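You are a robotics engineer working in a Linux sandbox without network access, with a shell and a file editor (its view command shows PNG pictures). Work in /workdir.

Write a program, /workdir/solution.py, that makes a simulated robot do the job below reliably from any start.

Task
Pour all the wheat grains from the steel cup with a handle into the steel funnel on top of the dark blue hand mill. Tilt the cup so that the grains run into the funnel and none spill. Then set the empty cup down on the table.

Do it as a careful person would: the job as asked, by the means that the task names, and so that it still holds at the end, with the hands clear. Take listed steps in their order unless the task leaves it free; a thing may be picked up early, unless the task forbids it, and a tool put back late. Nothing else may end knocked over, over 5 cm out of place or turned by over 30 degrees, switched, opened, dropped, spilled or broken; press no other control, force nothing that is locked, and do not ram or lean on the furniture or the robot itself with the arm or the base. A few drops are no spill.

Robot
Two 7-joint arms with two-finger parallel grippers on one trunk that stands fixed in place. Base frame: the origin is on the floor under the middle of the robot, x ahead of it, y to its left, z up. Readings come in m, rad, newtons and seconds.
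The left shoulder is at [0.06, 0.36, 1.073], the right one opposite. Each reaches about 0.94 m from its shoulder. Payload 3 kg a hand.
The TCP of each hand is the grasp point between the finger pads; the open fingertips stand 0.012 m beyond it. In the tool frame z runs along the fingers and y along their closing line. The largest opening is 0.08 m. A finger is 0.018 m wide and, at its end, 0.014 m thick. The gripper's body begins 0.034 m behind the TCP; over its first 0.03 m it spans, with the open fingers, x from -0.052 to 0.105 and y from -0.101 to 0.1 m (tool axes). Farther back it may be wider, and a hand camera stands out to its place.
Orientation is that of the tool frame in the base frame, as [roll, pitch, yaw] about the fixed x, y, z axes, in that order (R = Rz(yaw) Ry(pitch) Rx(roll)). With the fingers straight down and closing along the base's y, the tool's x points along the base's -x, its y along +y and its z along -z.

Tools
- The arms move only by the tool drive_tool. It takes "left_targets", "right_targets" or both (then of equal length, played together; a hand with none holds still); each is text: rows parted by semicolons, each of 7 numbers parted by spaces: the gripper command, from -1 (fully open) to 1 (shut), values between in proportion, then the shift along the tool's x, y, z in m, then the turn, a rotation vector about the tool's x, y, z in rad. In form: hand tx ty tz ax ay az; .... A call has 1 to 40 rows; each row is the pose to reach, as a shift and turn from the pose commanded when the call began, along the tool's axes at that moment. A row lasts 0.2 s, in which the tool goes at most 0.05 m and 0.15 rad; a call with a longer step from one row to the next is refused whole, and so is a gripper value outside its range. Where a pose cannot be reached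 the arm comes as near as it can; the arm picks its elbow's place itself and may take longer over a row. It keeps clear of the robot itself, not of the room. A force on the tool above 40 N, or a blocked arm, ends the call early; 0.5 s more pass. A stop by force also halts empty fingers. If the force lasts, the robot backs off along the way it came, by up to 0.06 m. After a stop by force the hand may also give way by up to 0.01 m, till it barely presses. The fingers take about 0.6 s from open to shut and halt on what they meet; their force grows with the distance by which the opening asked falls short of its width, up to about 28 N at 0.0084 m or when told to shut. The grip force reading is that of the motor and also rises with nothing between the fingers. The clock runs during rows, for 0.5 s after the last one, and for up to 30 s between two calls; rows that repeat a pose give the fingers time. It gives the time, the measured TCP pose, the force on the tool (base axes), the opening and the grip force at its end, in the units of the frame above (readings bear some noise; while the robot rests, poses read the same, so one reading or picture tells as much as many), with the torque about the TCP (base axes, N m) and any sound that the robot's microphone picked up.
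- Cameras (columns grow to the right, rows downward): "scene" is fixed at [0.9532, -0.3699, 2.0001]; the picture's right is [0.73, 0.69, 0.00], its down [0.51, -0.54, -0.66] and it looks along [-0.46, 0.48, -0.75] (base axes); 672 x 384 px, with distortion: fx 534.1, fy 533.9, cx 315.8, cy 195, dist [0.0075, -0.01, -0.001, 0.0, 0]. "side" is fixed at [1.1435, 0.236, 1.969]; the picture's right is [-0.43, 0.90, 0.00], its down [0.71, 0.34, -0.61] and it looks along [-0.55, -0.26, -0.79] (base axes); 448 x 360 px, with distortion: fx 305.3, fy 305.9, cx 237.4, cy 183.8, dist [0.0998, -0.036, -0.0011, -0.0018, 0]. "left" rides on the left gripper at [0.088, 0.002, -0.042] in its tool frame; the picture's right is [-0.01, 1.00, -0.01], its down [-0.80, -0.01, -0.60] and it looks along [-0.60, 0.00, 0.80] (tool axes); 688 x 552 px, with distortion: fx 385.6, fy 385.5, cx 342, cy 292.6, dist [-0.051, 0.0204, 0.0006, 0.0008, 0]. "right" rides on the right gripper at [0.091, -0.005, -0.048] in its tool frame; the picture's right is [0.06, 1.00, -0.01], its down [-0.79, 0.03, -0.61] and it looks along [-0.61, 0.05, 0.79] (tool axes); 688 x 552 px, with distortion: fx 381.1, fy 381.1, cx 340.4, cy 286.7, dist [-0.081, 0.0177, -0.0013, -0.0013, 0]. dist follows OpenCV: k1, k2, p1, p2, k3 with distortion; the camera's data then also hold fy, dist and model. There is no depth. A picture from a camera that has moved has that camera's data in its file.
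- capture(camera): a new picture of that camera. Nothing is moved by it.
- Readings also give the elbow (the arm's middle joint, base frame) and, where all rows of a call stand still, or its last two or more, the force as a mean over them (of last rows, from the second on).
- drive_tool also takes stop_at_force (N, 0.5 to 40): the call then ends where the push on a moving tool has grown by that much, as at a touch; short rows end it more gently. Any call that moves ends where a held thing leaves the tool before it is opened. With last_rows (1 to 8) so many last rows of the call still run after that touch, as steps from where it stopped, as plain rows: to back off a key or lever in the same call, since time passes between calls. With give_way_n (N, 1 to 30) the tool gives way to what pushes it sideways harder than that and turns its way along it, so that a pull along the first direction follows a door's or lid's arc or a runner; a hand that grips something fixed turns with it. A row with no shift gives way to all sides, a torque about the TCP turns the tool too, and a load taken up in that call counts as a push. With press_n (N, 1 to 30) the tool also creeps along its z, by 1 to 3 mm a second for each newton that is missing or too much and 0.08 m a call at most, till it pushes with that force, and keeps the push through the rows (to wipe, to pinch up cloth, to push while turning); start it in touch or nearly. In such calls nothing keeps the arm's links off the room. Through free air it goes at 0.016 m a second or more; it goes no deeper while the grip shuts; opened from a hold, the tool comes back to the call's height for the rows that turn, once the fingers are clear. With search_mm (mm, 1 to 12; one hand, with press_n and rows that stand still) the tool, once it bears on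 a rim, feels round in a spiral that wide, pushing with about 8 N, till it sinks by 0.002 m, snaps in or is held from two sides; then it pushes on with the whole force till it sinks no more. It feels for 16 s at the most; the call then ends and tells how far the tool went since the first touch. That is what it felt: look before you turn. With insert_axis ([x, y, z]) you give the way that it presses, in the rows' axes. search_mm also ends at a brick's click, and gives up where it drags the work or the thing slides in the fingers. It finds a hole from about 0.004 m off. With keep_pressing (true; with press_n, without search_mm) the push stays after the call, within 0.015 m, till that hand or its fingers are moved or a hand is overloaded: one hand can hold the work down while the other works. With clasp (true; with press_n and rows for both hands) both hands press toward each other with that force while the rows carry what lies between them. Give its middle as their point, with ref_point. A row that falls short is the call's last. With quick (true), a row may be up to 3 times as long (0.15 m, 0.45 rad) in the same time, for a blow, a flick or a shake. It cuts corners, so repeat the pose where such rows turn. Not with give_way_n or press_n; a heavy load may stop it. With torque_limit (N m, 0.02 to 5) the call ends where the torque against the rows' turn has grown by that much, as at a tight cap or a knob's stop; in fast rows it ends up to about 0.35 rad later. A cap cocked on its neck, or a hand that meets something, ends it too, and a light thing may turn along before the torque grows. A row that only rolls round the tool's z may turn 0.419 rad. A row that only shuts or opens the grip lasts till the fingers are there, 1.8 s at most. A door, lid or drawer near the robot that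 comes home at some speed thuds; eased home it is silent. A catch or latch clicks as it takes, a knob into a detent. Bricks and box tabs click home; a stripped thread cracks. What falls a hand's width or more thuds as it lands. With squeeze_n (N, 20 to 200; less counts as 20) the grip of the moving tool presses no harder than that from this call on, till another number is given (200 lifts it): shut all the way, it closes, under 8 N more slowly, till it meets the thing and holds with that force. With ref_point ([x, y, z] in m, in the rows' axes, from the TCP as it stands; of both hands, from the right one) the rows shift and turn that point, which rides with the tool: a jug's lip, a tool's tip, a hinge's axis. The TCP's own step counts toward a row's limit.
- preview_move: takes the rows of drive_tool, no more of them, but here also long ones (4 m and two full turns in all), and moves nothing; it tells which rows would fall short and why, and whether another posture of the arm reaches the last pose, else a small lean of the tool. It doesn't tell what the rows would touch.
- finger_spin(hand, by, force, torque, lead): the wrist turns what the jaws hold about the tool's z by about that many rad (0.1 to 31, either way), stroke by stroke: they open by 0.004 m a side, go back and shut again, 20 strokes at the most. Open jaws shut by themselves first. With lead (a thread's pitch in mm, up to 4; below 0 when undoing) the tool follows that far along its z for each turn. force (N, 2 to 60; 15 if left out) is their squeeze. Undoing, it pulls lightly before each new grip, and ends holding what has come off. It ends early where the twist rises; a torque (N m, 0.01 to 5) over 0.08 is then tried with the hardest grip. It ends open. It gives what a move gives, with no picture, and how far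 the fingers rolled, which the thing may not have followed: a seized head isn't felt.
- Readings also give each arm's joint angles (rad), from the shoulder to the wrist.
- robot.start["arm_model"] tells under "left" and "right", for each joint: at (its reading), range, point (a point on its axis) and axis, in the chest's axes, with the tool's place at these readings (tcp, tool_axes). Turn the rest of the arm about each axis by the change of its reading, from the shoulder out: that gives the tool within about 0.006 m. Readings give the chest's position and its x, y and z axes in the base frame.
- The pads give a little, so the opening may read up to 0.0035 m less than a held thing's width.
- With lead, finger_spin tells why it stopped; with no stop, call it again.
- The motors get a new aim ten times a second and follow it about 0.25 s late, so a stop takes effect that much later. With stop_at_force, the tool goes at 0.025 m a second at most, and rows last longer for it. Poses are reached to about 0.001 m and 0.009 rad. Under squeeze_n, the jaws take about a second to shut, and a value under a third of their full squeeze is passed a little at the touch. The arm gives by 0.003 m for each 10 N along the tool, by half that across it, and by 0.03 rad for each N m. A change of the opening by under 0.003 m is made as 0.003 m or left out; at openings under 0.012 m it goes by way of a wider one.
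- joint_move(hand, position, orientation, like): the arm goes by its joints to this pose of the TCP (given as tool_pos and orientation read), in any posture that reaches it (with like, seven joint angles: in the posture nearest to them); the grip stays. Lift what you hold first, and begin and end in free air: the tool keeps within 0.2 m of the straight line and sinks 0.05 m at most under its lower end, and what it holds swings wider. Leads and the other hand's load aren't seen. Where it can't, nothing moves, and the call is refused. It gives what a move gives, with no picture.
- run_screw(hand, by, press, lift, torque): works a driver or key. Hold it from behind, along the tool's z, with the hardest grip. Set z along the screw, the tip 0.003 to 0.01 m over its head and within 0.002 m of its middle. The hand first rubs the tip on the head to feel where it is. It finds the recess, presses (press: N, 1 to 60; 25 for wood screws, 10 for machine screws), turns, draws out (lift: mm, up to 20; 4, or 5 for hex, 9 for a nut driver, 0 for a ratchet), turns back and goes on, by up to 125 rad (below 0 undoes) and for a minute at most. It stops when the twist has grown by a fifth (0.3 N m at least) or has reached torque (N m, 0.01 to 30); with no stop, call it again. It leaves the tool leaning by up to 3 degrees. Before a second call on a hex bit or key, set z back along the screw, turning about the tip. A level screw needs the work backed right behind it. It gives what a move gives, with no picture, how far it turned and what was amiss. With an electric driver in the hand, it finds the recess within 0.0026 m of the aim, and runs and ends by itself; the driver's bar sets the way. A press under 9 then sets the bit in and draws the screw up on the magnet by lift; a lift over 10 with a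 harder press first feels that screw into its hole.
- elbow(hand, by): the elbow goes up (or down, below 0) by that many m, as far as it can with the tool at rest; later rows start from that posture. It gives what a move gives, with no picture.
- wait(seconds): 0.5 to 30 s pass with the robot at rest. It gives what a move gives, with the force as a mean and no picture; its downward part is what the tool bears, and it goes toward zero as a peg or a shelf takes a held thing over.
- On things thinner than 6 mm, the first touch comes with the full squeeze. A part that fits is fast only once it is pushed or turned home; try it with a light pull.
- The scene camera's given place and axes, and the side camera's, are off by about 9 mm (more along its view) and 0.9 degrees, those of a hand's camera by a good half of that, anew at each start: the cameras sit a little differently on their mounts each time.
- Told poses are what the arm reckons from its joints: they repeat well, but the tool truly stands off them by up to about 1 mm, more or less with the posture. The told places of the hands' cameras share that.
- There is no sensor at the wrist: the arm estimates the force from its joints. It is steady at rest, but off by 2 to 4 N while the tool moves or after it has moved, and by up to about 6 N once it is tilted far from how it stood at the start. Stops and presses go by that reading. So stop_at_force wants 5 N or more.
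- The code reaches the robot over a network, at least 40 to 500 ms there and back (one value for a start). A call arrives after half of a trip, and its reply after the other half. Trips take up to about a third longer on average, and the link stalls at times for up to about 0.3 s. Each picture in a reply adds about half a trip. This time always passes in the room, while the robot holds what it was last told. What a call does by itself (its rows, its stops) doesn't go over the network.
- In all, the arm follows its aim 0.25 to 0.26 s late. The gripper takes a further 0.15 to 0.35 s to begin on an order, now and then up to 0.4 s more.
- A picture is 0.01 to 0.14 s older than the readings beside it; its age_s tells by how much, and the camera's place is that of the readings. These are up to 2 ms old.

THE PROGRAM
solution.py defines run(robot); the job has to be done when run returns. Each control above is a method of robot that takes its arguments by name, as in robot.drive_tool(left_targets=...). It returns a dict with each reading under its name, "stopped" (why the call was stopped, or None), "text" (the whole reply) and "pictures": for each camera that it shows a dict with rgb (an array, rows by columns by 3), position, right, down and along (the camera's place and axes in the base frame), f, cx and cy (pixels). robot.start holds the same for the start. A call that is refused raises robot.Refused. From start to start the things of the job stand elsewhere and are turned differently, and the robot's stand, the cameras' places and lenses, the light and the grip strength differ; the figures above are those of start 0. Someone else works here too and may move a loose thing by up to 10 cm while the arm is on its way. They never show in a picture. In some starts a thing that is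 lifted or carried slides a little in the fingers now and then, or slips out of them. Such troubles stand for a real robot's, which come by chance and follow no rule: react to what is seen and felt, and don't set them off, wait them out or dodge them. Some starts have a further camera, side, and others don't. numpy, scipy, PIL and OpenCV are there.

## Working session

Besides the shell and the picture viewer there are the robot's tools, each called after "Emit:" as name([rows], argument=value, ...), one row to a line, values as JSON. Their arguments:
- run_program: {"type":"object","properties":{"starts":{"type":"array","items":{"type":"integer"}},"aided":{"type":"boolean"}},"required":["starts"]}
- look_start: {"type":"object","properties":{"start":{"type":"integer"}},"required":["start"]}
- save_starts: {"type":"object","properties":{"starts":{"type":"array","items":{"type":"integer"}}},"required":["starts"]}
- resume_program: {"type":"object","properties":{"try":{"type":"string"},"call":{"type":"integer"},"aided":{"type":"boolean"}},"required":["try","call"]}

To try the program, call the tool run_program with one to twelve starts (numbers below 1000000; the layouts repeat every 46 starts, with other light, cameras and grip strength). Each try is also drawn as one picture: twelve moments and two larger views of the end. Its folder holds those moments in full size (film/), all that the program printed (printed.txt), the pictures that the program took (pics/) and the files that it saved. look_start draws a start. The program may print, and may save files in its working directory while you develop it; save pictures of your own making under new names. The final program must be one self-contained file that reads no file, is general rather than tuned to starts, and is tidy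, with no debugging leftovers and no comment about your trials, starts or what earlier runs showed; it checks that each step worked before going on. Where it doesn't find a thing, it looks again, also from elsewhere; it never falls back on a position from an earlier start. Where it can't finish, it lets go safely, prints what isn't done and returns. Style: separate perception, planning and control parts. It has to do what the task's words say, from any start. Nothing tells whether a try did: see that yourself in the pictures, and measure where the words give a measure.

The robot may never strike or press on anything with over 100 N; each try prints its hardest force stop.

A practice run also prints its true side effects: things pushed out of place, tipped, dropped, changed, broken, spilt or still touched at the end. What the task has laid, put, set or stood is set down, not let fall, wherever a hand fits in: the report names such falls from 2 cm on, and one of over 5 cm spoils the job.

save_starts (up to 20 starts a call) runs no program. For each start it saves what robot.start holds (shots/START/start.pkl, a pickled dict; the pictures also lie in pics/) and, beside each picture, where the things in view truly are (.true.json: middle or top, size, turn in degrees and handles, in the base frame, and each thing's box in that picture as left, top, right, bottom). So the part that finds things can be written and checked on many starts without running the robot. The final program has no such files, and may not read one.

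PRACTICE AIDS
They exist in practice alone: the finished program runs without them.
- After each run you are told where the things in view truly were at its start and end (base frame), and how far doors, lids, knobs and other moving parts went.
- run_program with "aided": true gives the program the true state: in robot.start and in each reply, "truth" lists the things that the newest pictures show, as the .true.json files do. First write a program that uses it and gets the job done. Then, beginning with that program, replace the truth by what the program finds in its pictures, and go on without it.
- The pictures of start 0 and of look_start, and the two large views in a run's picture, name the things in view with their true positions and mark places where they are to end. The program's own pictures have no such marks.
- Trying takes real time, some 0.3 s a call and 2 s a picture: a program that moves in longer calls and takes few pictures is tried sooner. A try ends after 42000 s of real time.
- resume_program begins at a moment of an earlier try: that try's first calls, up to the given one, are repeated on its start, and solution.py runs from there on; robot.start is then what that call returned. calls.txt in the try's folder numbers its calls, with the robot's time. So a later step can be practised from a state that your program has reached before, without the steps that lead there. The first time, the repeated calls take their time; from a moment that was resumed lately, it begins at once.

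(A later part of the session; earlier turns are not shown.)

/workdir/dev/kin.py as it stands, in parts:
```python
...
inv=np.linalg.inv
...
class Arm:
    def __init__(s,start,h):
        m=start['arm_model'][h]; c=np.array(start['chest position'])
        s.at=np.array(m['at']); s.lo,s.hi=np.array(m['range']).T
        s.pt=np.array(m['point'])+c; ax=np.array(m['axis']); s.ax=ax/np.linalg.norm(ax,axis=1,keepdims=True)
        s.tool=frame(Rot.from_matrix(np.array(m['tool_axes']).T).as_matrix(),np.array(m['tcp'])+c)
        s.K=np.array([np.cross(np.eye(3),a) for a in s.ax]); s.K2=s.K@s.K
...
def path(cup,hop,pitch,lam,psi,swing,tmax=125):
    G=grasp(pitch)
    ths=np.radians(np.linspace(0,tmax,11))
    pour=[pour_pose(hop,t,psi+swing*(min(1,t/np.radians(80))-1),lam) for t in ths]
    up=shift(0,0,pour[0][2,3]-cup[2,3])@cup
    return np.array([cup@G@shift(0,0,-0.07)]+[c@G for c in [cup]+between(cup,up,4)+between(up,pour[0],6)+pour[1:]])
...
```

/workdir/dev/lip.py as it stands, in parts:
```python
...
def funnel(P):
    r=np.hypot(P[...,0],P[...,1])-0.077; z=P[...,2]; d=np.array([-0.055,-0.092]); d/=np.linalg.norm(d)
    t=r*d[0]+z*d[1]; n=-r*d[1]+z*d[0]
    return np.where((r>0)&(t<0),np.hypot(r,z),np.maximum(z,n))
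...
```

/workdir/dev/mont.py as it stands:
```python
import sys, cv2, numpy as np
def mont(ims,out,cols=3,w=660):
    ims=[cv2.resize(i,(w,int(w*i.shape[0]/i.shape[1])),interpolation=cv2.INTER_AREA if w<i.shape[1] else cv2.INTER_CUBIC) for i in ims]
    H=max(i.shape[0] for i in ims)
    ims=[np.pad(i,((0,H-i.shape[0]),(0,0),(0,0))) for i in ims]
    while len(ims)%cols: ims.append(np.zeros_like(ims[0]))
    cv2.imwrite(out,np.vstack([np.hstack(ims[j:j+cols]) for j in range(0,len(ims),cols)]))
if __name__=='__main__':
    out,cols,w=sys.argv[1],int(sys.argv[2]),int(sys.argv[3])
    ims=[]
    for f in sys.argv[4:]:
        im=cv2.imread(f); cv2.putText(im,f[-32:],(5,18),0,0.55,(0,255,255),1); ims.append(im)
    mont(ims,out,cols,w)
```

View /workdir/viz/m.png

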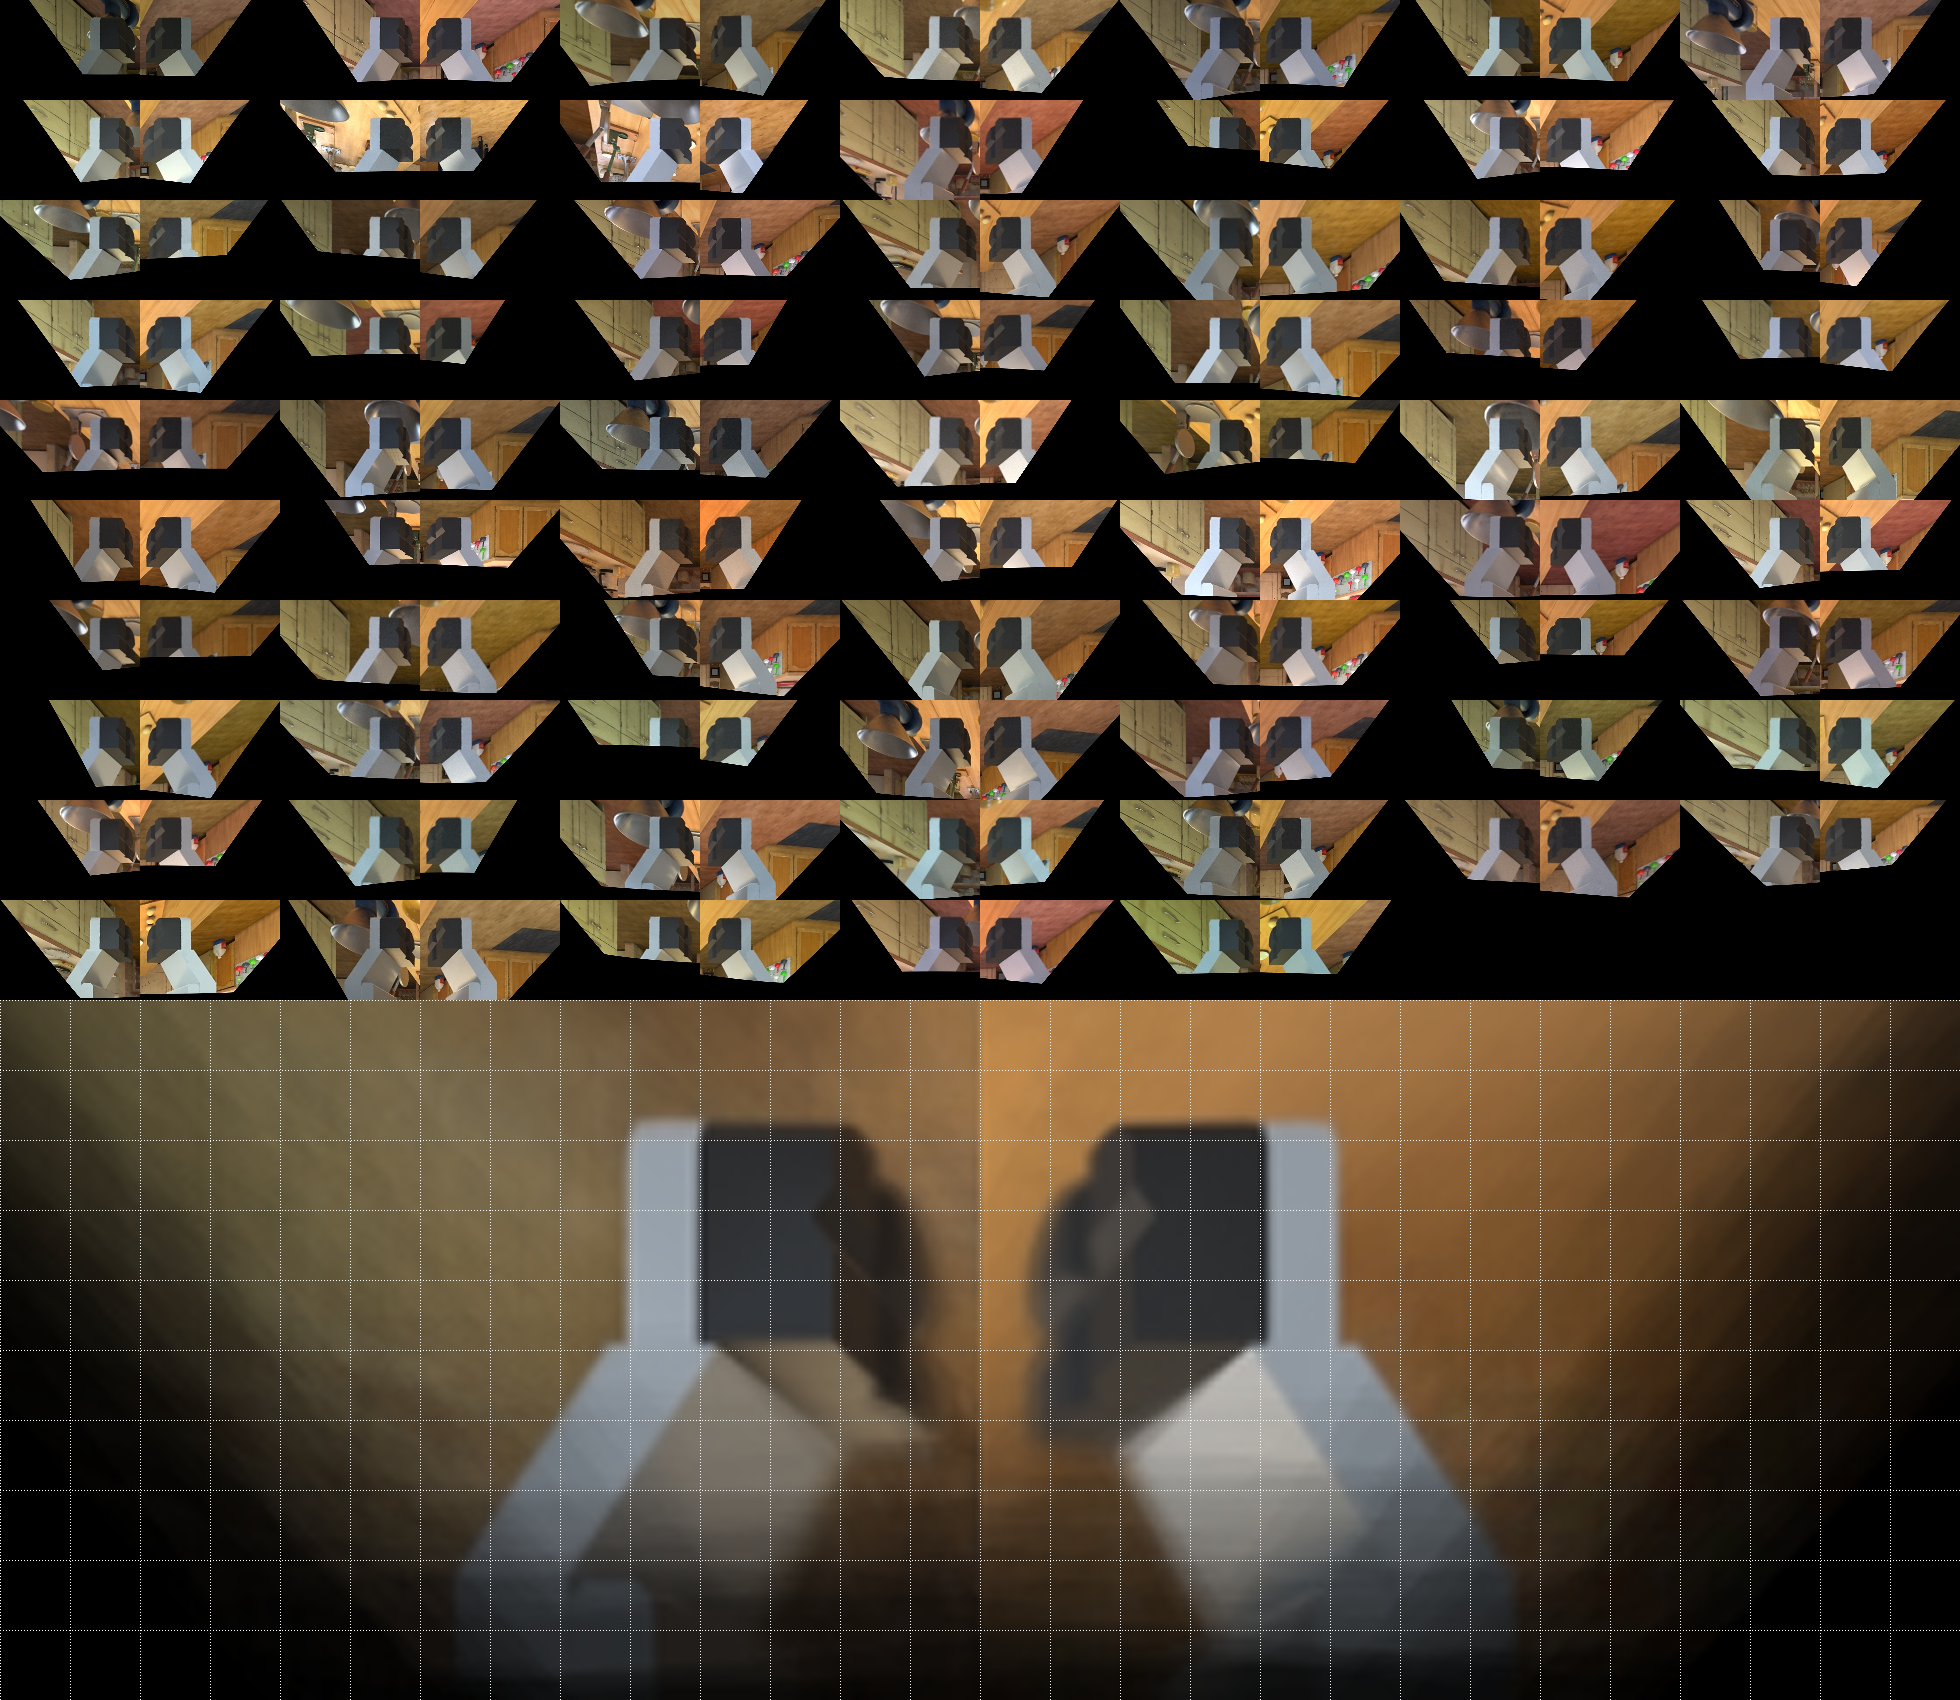

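```bash
cd /workdir; grep -o "gap [0-9.]* [0-9.]*" runs/007_start1/log.txt | sort | uniq -c | sort -k3,3n | head -30 | awk '{printf "%s:%s/%s  ",$1,$3,$4}'; mkdir -p src; cat > src/a_head.py <<'E'
"""Pour the wheat from the steel cup into the funnel of the hand mill and set the cup down.

The cup is wider than the jaws open, so it is pinched by its wall, on the side away from
the lip that the grains run over. Where no arm reaches both cup and funnel, one hand first
stands the cup on a bare spot from which it can be poured.

Poses are 4 x 4 matrices in the base frame. The frames of cup and funnel lie in the middle
of their rims, with z along the axis and out of the mouth.
"""
from dataclasses import dataclass, replace
from itertools import product

import cv2
import numpy as np
from numpy.linalg import inv, norm
from scipy import ndimage
from scipy.optimize import least_squares
from scipy.spatial.transform import Rotation

DEG = np.pi / 180
UP = np.array([0.0, 0.0, 1.0])
HANDS = ("left", "right")

# Shapes of the things, in metres.
CUP_RADIUS = 0.0395
CUP_FOOT_RADIUS = 0.033
CUP_HEIGHT = 0.085
CUP_TAPER = 5 * DEG
HANDLE_LINE = np.array([[0.045, -0.010], [0.060, -0.011], [0.075, -0.012], [0.081, -0.024],
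                        [0.081, -0.038], [0.080, -0.053], [0.060, -0.060]])  # radius, height
HANDLE_ROD = 0.006
FUNNEL_RADIUS = 0.075
FUNNEL_NECK = np.array([0.022, -0.092])  # radius, height
MILL_HEIGHT = 0.364
MILL_PARTS = {  # capsules (end, end, radius) in the funnel's frame, x away from the crank
    "column": ((0.0, 0, -0.10), (0.0, 0, -0.34), 0.032),
    "barrel": ((-0.04, 0, -0.154), (0.05, 0, -0.154), 0.042),
    "burr": ((0.055, 0, -0.154), (0.07, 0, -0.17), 0.065),
    "crank": ((-0.088, 0, -0.154), (-0.088, 0, -0.294), 0.018),
    "crank grip": ((-0.10, 0, -0.294), (-0.18, 0, -0.294), 0.018),
}


class Trouble(Exception):
    """A step did not work out."""


# --------------------------------------------------------------------------------------
# Geometry
# --------------------------------------------------------------------------------------

def frame(axes, origin=(0, 0, 0)):
    pose = np.eye(4)
    pose[:3, :3], pose[:3, 3] = axes, origin
    return pose


def shift(x, y, z):
    return frame(np.eye(3), (x, y, z))


def turn(axis, angle):
    return frame(Rotation.from_euler(axis, angle).as_matrix())


def place(pose, points):
    """Points given in a pose's frame, in the frame that the pose is given in."""
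    return np.asarray(points) @ np.swapaxes(pose[..., :3, :3], -1, -2) + pose[..., None, :3, 3]


def unit(vectors):
    return vectors / norm(vectors, axis=-1, keepdims=True)


def wrap(angle):
    return (angle + np.pi) % (2 * np.pi) - np.pi


def bearing(vector):
    return np.arctan2(vector[1], vector[0])


def tilt_of(pose):
    return np.arccos(np.clip(pose[2, 2], -1, 1))


def upright(pose):
    return shift(*pose[:3, 3]) @ turn("z", bearing(pose[:3, 0]))


def spokes(count):
    """Unit vectors spread evenly round the z axis."""
    angles = np.arange(count) * 2 * np.pi / count
    return np.stack([np.cos(angles), np.sin(angles), 0 * angles], -1)


def lattice(xs, ys, zs):
    return np.stack(np.meshgrid(xs, ys, zs, indexing="ij"), -1)


def apart(a, b):
    """Distance and angle between two poses."""
    return norm(a[:3, 3] - b[:3, 3]), Rotation.from_matrix(a[:3, :3].T @ b[:3, :3]).magnitude()


def between(a, b, count):
    """So many poses on the straight way from a to b, without a."""
    spin = Rotation.from_matrix(a[:3, :3].T @ b[:3, :3]).as_rotvec()
    return [frame(a[:3, :3] @ Rotation.from_rotvec(spin * s).as_matrix(),
                  a[:3, 3] + s * (b[:3, 3] - a[:3, 3])) for s in np.arange(1, count + 1) / count]


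E
cat > src/c_plan.py <<'E'
# --------------------------------------------------------------------------------------
# Planning
# --------------------------------------------------------------------------------------

STANDOFF = 0.07  # the hand looks at the cup from so far behind the grip
LIFT = 0.11  # the foot of a carried cup clears bowls and the like
FULL_TILT = 125 * DEG
TILTS = np.array([0, 20, 35, 50, 65, 80, 95, 110, 125]) * DEG
LIP_ANGLE = 135 * DEG  # round the rim, from the fingers to the lip
HAND_BALLS = np.array(  # x, y, z, radius in the tool's frame
    [[0, y, -0.052, 0.018] for y in np.linspace(-0.085, 0.085, 9)]
    + [[0, y, -0.080, 0.033] for y in np.linspace(-0.072, 0.072, 5)]
    + [[0.09, 0, -0.046, 0.024], [0.068, 0, -0.075, 0.015], [0.048, 0, -0.1, 0.015]]
    + [[-0.035, 0, -0.06, 0.025], [0, 0, -0.13, 0.065]]
    + [[0, 0, z, 0.052] for z in (-0.17, -0.21, -0.25)])


def funnel_distance(points):
    """Distance of points in the funnel's frame from the funnel, taken as solid."""
    out = np.hypot(points[..., 0], points[..., 1]) - FUNNEL_RADIUS
    height = points[..., 2]
    slope = unit(FUNNEL_NECK - [FUNNEL_RADIUS, 0])
    by_the_rim = (out > 0) & (out * slope[0] + height * slope[1] < 0)
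    return np.where(by_the_rim, np.hypot(out, height),
                    np.maximum(height, height * slope[0] - out * slope[1]))


def mill_distance(mill, points):
    local = place(inv(mill), points)
    distance = funnel_distance(local)
    for first, second, radius in MILL_PARTS.values():
        line, offset = np.subtract(second, first), local - first
        share = np.clip(offset @ line / (line @ line), 0, 1)
        distance = np.minimum(distance, norm(offset - share[..., None] * line, axis=-1) - radius)
    return distance


def table_height(mill):
    return mill[2, 3] - MILL_HEIGHT


@dataclass
class Grip:
    """A pinch on the cup's wall. The cup's frame has its x toward the handle."""
    tool: np.ndarray  # the tool's pose in the cup's frame
    side: int  # +1 where the fingers point anticlockwise round the rim, else -1

    @classmethod
    def at(cls, angle, side, pitch):
        """The pinch at this angle from the handle, the fingers pitched down, the camera above."""
        depth = np.interp(pitch, [35 * DEG, 70 * DEG], [0.005, 0.015])
        wall = turn("z", angle) @ shift(CUP_RADIUS, 0, 0) @ turn("y", CUP_TAPER) @ shift(0, 0, -depth)
        return cls(wall @ turn("z", -side * np.pi / 2) @ turn("y", -np.pi / 2 - pitch), side)

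    def load(self):
        """Balls that cover the cup, in the tool's frame."""
        rim = np.c_[CUP_RADIUS * spokes(10), np.full(10, 0.003)]
        foot = np.c_[CUP_FOOT_RADIUS * spokes(10) - CUP_HEIGHT * UP, np.full(10, 0.002)]
        body = [[0, 0, -0.025, 0.038], [0, 0, -0.05, 0.036]]
        handle = [[radius, 0, height, HANDLE_ROD + 0.003] for radius, height in HANDLE_LINE[1:]]
        balls = np.vstack([rim, foot, body, handle])
        return np.c_[place(inv(self.tool), balls[:, :3]), balls[:, 3]]

    def pouring(self, tilts):
        """Tool poses in the funnel's frame that pour along its x, and the heights of the lip.

        The lip comes in over the funnel while the tilt is still slight, and stays as low
        as cup and hand can go without touching the funnel.
        """
        lip = turn("z", bearing(self.tool[:3, 3]) + self.side * LIP_ANGLE) @ shift(CUP_RADIUS, 0, 0)
        short = np.interp(tilts, np.array([0, 20, 35, 50, 80, 125]) * DEG,
                          [0.11, 0.085, 0.06, 0.04, 0.024, 0.016])
        poses = np.array([shift(-gap, 0, 0) @ turn("y", tilt) @ inv(lip) @ self.tool
                          for gap, tilt in zip(short, tilts)])
        balls = np.vstack([HAND_BALLS, self.load()])
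        levels = np.arange(0.022, 0.16, 0.003)
        centres = place(poses, balls[:, :3])[:, None] + levels[:, None, None] * UP
        clear = (funnel_distance(centres) - balls[:, 3]).min(-1) > 0.016
        clear[:, -1] = True
        heights = np.maximum(levels[clear.argmax(1)], np.interp(tilts, [35 * DEG, 65 * DEG], [0.06, 0]))
        poses[:, 2, 3] += heights
        return poses, heights


def grips():
    """All pinches that keep fingers and palm off the handle, each with a cost."""
    pitch_costs = {60: 0.0, 50: 0.1, 70: 0.1, 85: 0.4, 38: 0.5}
    for degrees, side, pitch in product(range(45, 316, 15), (1, -1), pitch_costs):
        if degrees <= (270 if pitch < 70 else 300):
            yield Grip.at(-side * degrees * DEG, side, pitch * DEG), pitch_costs[pitch] + 0.1 * (degrees == 45)


class Arm:
    """Kinematics of one arm. Its methods work on whole batches of postures."""

    def __init__(self, start, name):
        model = start["arm_model"][name]
        chest = frame(np.transpose(start["chest axes"]), start["chest position"])
        self.name = name
        self.zero = np.array(model["at"])
        self.low, self.high = np.array(model["range"]).T
        self.low[3] = max(self.low[3], 0.5)  # the elbow is straight here
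        self.points = place(chest, model["point"])
        self.axes = unit(np.array(model["axis"]) @ chest[:3, :3].T)
        self.cross = np.array([np.cross(np.eye(3), axis) for axis in self.axes])
        self.tool = chest @ frame(np.transpose(model["tool_axes"]), model["tcp"])
        self.shoulder = self.points[0]

    def forward(self, joints):
        """Tool poses, and a point on each joint's axis with that axis."""
        pose = np.tile(np.eye(4), (len(joints), 1, 1))
        points, axes = [], []
        for point, axis, cross, angle in zip(self.points, self.axes, self.cross, (joints - self.zero).T):
            points.append(pose[:, :3, :3] @ point + pose[:, :3, 3])
            axes.append(pose[:, :3, :3] @ axis)
            angle = angle[:, None, None]
            pose[:, :3, :3] @= np.eye(3) + np.sin(angle) * cross + (1 - np.cos(angle)) * (cross @ cross)
            pose[:, :3, 3] = points[-1] - pose[:, :3, :3] @ point
        return pose @ self.tool, np.stack(points, 1), np.stack(axes, 1)

    def solve(self, goals, joints, steps=6):
        """Postures near the given ones that reach the goals, and by how much they miss."""
        middle, half = (self.low + self.high) / 2, (self.high - self.low) / 2
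        for left in range(steps, -1, -1):
            tool, points, axes = self.forward(joints)
            spin = Rotation.from_matrix(goals[:, :3, :3] @ tool[:, :3, :3].transpose(0, 2, 1)).as_rotvec()
            error = np.c_[goals[:, :3, 3] - tool[:, :3, 3], 0.25 * spin][..., None]
            if left == 0:
                return joints, norm(error[..., 0], axis=1)
            rates = np.concatenate([np.cross(axes, tool[:, None, :3, 3] - points), 0.25 * axes], 2)
            jacobian = rates.transpose(0, 2, 1)
            off = ((joints - middle) / half)[..., None]
            relax = -(0.04 * off + 0.2 * off ** 7) * (left > 2)
            push = np.linalg.solve(jacobian @ rates + 2e-4 * np.eye(6), error - jacobian @ relax)
            step = (rates @ push + relax)[..., 0]
            step /= np.maximum(1, np.abs(step).max(1, keepdims=True) / 0.4)
            joints = np.clip(joints + step, self.low, self.high)

    def slack(self, joints):
        return np.minimum(joints - self.low, self.high - joints).min(-1)

    def postures(self, goals):
        """For each goal, the elbow-up posture that stays farthest from the joints' ends."""
        found = [self.solve(goals, np.tile([0, 0.3, 0, 1.8, 0, 1.0, roll], (len(goals), 1)), 25)
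                 for roll in (-2.6, -0.8, 1.0)]
        best = np.argmax([self.slack(joints) - 100 * miss for joints, miss in found], 0)
        return np.array([joints for joints, _ in found])[best, np.arange(len(goals))]

    def room(self, joints, mill, loads=None):
        """The least gap between the mill or the table's clutter and the arm with its load."""
        tool, points, axes = self.forward(joints)
        elbow, wrist = points[:, 3], points[:, 5]
        links = np.stack([elbow + s * (wrist - elbow) for s in (0, 0.3, 0.55, 0.8, 1)]
                         + [wrist + s * axes[:, 5] for s in (-0.06, 0.06)], 1)
        hand = place(tool, HAND_BALLS[:, :3])
        table = table_height(mill)
        gaps = [mill_distance(mill, links) - 0.085, links[..., 2] - table - 0.11,
                mill_distance(mill, hand) - HAND_BALLS[:, 3], hand[..., 2] - HAND_BALLS[:, 3] - table - 0.02]
        if loads is not None:
            gaps.append(mill_distance(mill, place(tool, loads[..., :3])) - loads[..., 3])
        return np.concatenate(gaps, 1).min(1)

    def follow(self, paths, joints, mill, loads=None, berth=0.04):
        """Try paths of tool poses: the last postures, and each path's ease, from 0 to 1.

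        Ease is 1 far from the joints' ends and with the whole berth kept from obstacles.
        It is below 0 for a path that can't be driven.
        """
        paths = np.asarray(paths)
        joints = np.broadcast_to(joints, (len(paths), 7)).copy()
        ease = np.ones(len(paths))
        for goals in paths.transpose(1, 0, 2, 3):
            live = np.flatnonzero(ease > 0)
            if not len(live):
                break
            joints[live], miss = self.solve(goals[live], joints[live])
            room = self.room(joints[live], mill, None if loads is None else loads[live])
            now = np.minimum((self.slack(joints[live]) - 0.05) / 0.4, (room / berth - 0.35) / 0.65)
            ease[live] = np.where(miss < 0.003, np.minimum(ease[live], now), -1)
        return joints, ease


def carry(start, end, long_way=False, bulge=0.0, count=10):
    """Tool poses that take an upright cup from one pose to another, turning it about the vertical.

    The way bows out to its left by bulge, and keeps high for as long as it can.
    """
    spin = bearing((end[:3, :3] @ start[:3, :3].T)[:, 0])
    spin -= long_way * np.copysign(2 * np.pi, spin)
    way = end[:3, 3] - start[:3, 3]
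    aside = np.cross(UP, way) / max(norm(way[:2]), 1e-6)
    poses = between(start, frame(turn("z", -spin)[:3, :3] @ end[:3, :3], end[:3, 3]), count)
    for pose, share in zip(poses, np.arange(1, count + 1) / count):
        pose[:3, :3] = turn("z", spin * share)[:3, :3] @ pose[:3, :3]
        pose[:3, 3] += (4 * bulge * aside + abs(way[2]) * UP) * share * (1 - share)
    return poses


@dataclass
class Pick:
    """One way to take the cup, and what is then done with it."""
    arm: Arm
    grip: Grip
    cost: float
    ease: float
    ready: np.ndarray  # posture at the standoff
    lifted: np.ndarray  # posture after the lift
    spot: np.ndarray = None  # where the cup is to be stood, if it isn't poured from this grip

    def worth(self):
        return self.ease - self.cost


def pick_path(cup, grip):
    """Standoff, grip and lift."""
    hold, raised = cup @ grip.tool, shift(0, 0, LIFT) @ upright(cup) @ grip.tool
    return [hold @ shift(0, 0, -STANDOFF), hold] + between(hold, raised, 2)


def picks(arm, cup, mill):
    """The ways in which this arm can take and lift the cup, best first."""
    options = list(grips())
    paths = np.array([pick_path(cup, grip) for grip, _ in options])
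    ready = arm.postures(paths[:, 0])
    lifted, ease = arm.follow(paths, ready, mill)
    found = [Pick(arm, *options[i], ease[i], ready[i], lifted[i]) for i in np.flatnonzero(ease > 0)]
    return sorted(found, key=Pick.worth, reverse=True)


def carries(arm, options, mill):
    """The best way for each (grip, posture, start, end): its path, last posture and ease."""
    styles = [(False, 0.0), (True, 0.0), (False, 0.1), (False, -0.1)]
    paths = np.array([carry(start, end, *style) for _, _, start, end in options for style in styles])
    joints = np.repeat([option[1] for option in options], len(styles), 0)
    loads = np.repeat([option[0].load() for option in options], len(styles), 0)
    joints, ease = arm.follow(paths, joints, mill, loads, berth=0.03)
    best = (ease.reshape(-1, len(styles)) - [0, 0.1, 0.15, 0.15]).argmax(1) + len(styles) * np.arange(len(options))
    return paths[best], joints[best], ease[best]


def pour_frames(arm, grip_list, mill, keep):
    """For each grip, the easiest few ways to turn the funnel's frame for the pour."""
    frames = np.array([mill @ turn("z", heading) for heading in np.arange(0, 360, 15) * DEG])
    paths = np.concatenate([frames[:, None] @ grip.pouring(TILTS)[0] for grip in grip_list])
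    _, ease = arm.follow(paths, arm.postures(paths[:, 0]), mill, berth=0.016)
    ease = ease.reshape(len(grip_list), -1)
    amid = ease + 0.1 * ndimage.uniform_filter1d(ease.clip(0), 5, mode="wrap")
    return [[frames[i] for i in np.argsort(-merit)[:keep] if row[i] > 0] for row, merit in zip(ease, amid)]


def best_pour(arm, holds, mill, keep=4):
    """The best pour from any of the holds (grip, posture, tool pose, worth), or None.

    Gives its worth, the hold's number, the carrying path and the frame to pour in.
    """
    frames = pour_frames(arm, [hold[0] for hold in holds], mill, keep)
    pours = [hold[0].pouring(TILTS)[0] for hold in holds]
    options = [(i, funnel, rank) for i in range(len(holds)) for rank, funnel in enumerate(frames[i])]
    if not options:
        return None
    tilting = np.array([funnel @ pours[i] for i, funnel, _ in options])
    paths, joints, ease = carries(arm, [(*holds[i][:3], path[0]) for (i, _, _), path in zip(options, tilting)], mill)
    ease = np.minimum(ease, arm.follow(tilting, joints, mill, berth=0.016)[1])
    worth = np.where(ease > 0, ease + [holds[i][3] - 0.01 * rank for i, _, rank in options], -np.inf)
    best = worth.argmax()
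    return (worth[best], options[best][0], paths[best], options[best][1]) if ease[best] > 0 else None


def plan_pour(arms, cup, mill):
    """The best pick that leads straight on to a pour, or None."""
    found = []
    for arm in arms:
        options = []
        for pick in picks(arm, cup, mill):
            drop = pick.grip.pouring(TILTS[-4:-1])[1].max()
            if drop < 0.06:
                options.append(replace(pick, cost=pick.cost + 10 * max(0, drop - 0.03)))
        options = sorted(options, key=Pick.worth, reverse=True)[:30]
        holds = [(pick.grip, pick.lifted, pick_path(cup, pick.grip)[-1], pick.worth()) for pick in options]
        pour = best_pour(arm, holds, mill) if holds else None
        if pour:
            pick = options[pour[1]]
            found.append(replace(pick, ease=pour[0] + pick.cost - 1))
    return max(found, key=Pick.worth, default=None)


E
cat > dev/lib.py <<'E'
import sys,json,pickle,glob,time,os
sys.path.insert(0,'/workdir/dev')
from mont import mont
for f in sorted(glob.glob('/workdir/src/[a-d]_*.py')): exec(compile(open(f).read(),f,'exec'))
def cup_true(t):
    y=np.radians(t['yaw']); c=np.array(t['centre'])
    return shift(c[0]-0.0235*np.cos(y),c[1]-0.0235*np.sin(y),t['foot_top_z'][1])@turn('z',y)
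def shot(i):
    s=pickle.load(open(f'/workdir/shots/{i}/start.pkl','rb'))
    T={t['name']:t for t in json.load(open(f'/workdir/shots/{i}/pics/000_left.true.json'))['things']}
    h=T["grain mill's hopper"]
    return s,cup_true(T['cup of wheat']),shift(*h['centre'][:2],h['foot_top_z'][1])@turn('z',h['yaw']*DEG)
E
cat > dev/t_plan.py <<'E'
from lib import *
for i in range(34):
    s,cup,mill=shot(i); print(i,cup[:2,3].round(2),round(bearing(cup[:3,0])/DEG),mill[:2,3],end=' ')
    for h in HANDS:
        a=Arm(s,h); t=time.time(); P=picks(a,cup,mill); p=plan_pour([a],cup,mill)
        print('|',h[0],len(P),'%.2f'%P[0].worth() if P else '',('POUR ease %.2f cost %.2f side %d pitch %d'%(p.ease,p.cost,p.grip.side,round(np.arcsin(-p.grip.tool[2,2])/DEG))) if p else '-','%.1fs'%(time.time()-t),end=' ')
    print()
E
python3 dev/t_plan.py
```

```text
1:0.0/21.4  1:0.0/22.5  1:0.0026/29.2  2:0.0026/29.3  3:0.0026/29.0  1:0.0029/28.5  1:0.0029/29.6  2:0.0029/28.7  2:0.0029/28.8  2:0.0029/29.1  2:0.0029/29.2  2:0.0029/29.5  3:0.0029/28.9  3:0.0029/29.3  4:0.0029/29.0  4:0.0029/29.4  1:0.0031/29.2  1:0.0031/29.3  1:0.0031/29.4  1:0.0031/29.7  1:0.0034/28.4  1:0.0034/28.5  1:0.0034/28.7  1:0.0034/29.1  1:0.0034/29.6  2:0.0034/29.2  3:0.0034/29.0  1:0.0036/28.2  1:0.0036/28.5  1:0.0036/28.7  0 [0.78 0.23] -48 [ 0.749 -0.159] | l 129 1.00 - 0.7s | r 4 -0.03 POUR ease 0.47 cost 0.51 side -1 pitch 38 0.4s 
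1 [0.8  0.37] -145 [ 0.706 -0.183] | l 81 1.00 - 0.6s | r 0  - 0.2s 
2 [0.62 0.18] -86 [ 0.67  -0.148] | l 149 1.00 - 0.7s | r 61 1.00 POUR ease 1.00 cost 0.01 side -1 pitch 60 1.0s 
3 [0.67 0.21] 67 [ 0.753 -0.345] | l 149 1.00 - 0.6s | r 69 1.00 POUR ease 1.00 cost 0.10 side -1 pitch 50 0.7s 
4 [0.75 0.23] -15 [ 0.611 -0.264] | l 138 1.00 - 0.6s | r 13 0.69 POUR ease 0.78 cost 0.10 side 1 pitch 50 0.5s 
5 [0.69 0.1 ] -44 [ 0.735 -0.132] | l 132 1.00 - 0.7s | r 53 1.00 - 0.6s 
6 [0.85 0.32] -62 [ 0.717 -0.139] | l 90 1.00 - 0.7s | r 0  - 0.2s 
7 [0.78 0.38] -66 [ 0.715 -0.257] | l 122 1.00 - 0.6s | r 0  - 0.2s 
8 [0.67 0.23] 76 [ 0.667 -0.213] | l 148 1.00 - 0.7s | r 61 1.00 POUR ease 1.00 cost 0.01 side -1 pitch 60 1.1s 
9 [0.67 0.12] 9 [ 0.666 -0.1  ] | l 108 1.00 - 0.7s | r 23 1.00 POUR ease 0.94 cost 0.01 side -1 pitch 60 0.6s 
10 [ 0.84 -0.04] -175 [ 0.691 -0.177] | l 9 0.90 - 0.4s | r 0  - 0.2s 
11 [0.39 0.17] -156 [ 0.661 -0.249] | l 150 1.00 - 0.7s | r 145 1.00 POUR ease 1.00 cost 0.01 side -1 pitch 60 1.1s 
12 [0.67 0.12] 118 [ 0.651 -0.207] | l 127 1.00 - 0.7s | r 44 1.00 POUR ease 1.00 cost 0.17 side 1 pitch 69 0.9s 
13 [0.76 0.19] 120 [ 0.728 -0.211] | l 108 1.00 - 0.7s | r 17 0.90 - 0.6s 
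14 [0.53 0.44] 130 [ 0.673 -0.18 ] | l 164 1.00 - 0.7s | r 6 0.07 POUR ease 0.16 cost 0.60 side -1 pitch 38 0.4s 
15 [0.47 0.51] 52 [ 0.7   -0.087] | l 166 1.00 - 0.8s | r 0  - 0.2s 
16 [0.6  0.41] -97 [ 0.643 -0.243] | l 161 1.00 - 0.7s | r 0  - 0.2s 
17 [ 0.81 -0.03] -65 [ 0.637 -0.264] | l 59 1.00 - 0.6s | r 20 1.00 POUR ease -0.06 cost 0.29 side 1 pitch 69 0.5s 
18 [0.74 0.25] 126 [ 0.693 -0.184] | l 119 1.00 - 0.7s | r 10 0.62 - 0.4s 
19 [0.63 0.29] 153 [ 0.664 -0.155] | l 150 1.00 - 0.8s | r 32 1.00 POUR ease 0.29 cost 0.17 side 1 pitch 69 0.9s 
20 [0.77 0.19] -92 [ 0.733 -0.075] | l 104 1.00 - 0.7s | r 3 0.19 POUR ease 0.11 cost 0.10 side -1 pitch 50 0.4s 
21 [0.7  0.36] 115 [ 0.677 -0.178] | l 140 1.00 - 0.7s | r 0  - 0.2s 
22 [0.54 0.32] 81 [ 0.73  -0.154] | l 167 1.00 - 0.8s | r 72 1.00 POUR ease 1.00 cost 0.10 side -1 pitch 50 0.9s 
23 [0.73 0.4 ] -37 [ 0.711 -0.083] | l 148 1.00 - 0.7s | r 0  - 0.2s 
24 [0.71 0.16] -138 [ 0.686 -0.085] | l 107 1.00 - 0.7s | r 5 0.71 POUR ease 0.75 cost 0.10 side -1 pitch 50 0.5s 
25 [0.69 0.46] 79 [ 0.726 -0.086] | l 148 1.00 - 0.8s | r 0  - 0.2s 
26 [0.86 0.25] 138 [ 0.715 -0.265] | l 43 1.00 - 0.7s | r 0  - 0.2s 
27 [0.64 0.26] 104 [ 0.741 -0.16 ] | l 150 1.00 - 0.7s | r 49 1.00 POUR ease 0.88 cost 0.20 side -1 pitch 50 0.7s 
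28 [0.74 0.31] -8 [ 0.734 -0.096] | l 147 1.00 - 0.7s | r 0  - 0.2s 
29 [ 0.66 -0.03] -100 [ 0.684 -0.214] | l 114 1.00 - 0.7s | r 42 1.00 POUR ease 1.00 cost 0.51 side -1 pitch 38 0.7s 
30 [0.7  0.32] -17 [ 0.714 -0.101] | l 152 1.00 - 0.7s | r 4 -0.08 POUR ease -0.14 cost 0.69 side -1 pitch 38 0.4s 
31 [0.73 0.22] 85 [ 0.732 -0.082] | l 112 1.00 - 0.7s | r 11 0.81 POUR ease 0.67 cost 0.20 side -1 pitch 50 0.5s 
32 [0.8  0.19] -36 [ 0.675 -0.19 ] | l 118 1.00 - 0.7s | r 6 0.22 POUR ease -0.05 cost 0.29 side -1 pitch 50 0.4s 
33 [0.77 0.04] 150 [ 0.747 -0.068] | l 7 0.59 - 0.3s | r 1 -0.23 - 0.3s 
```

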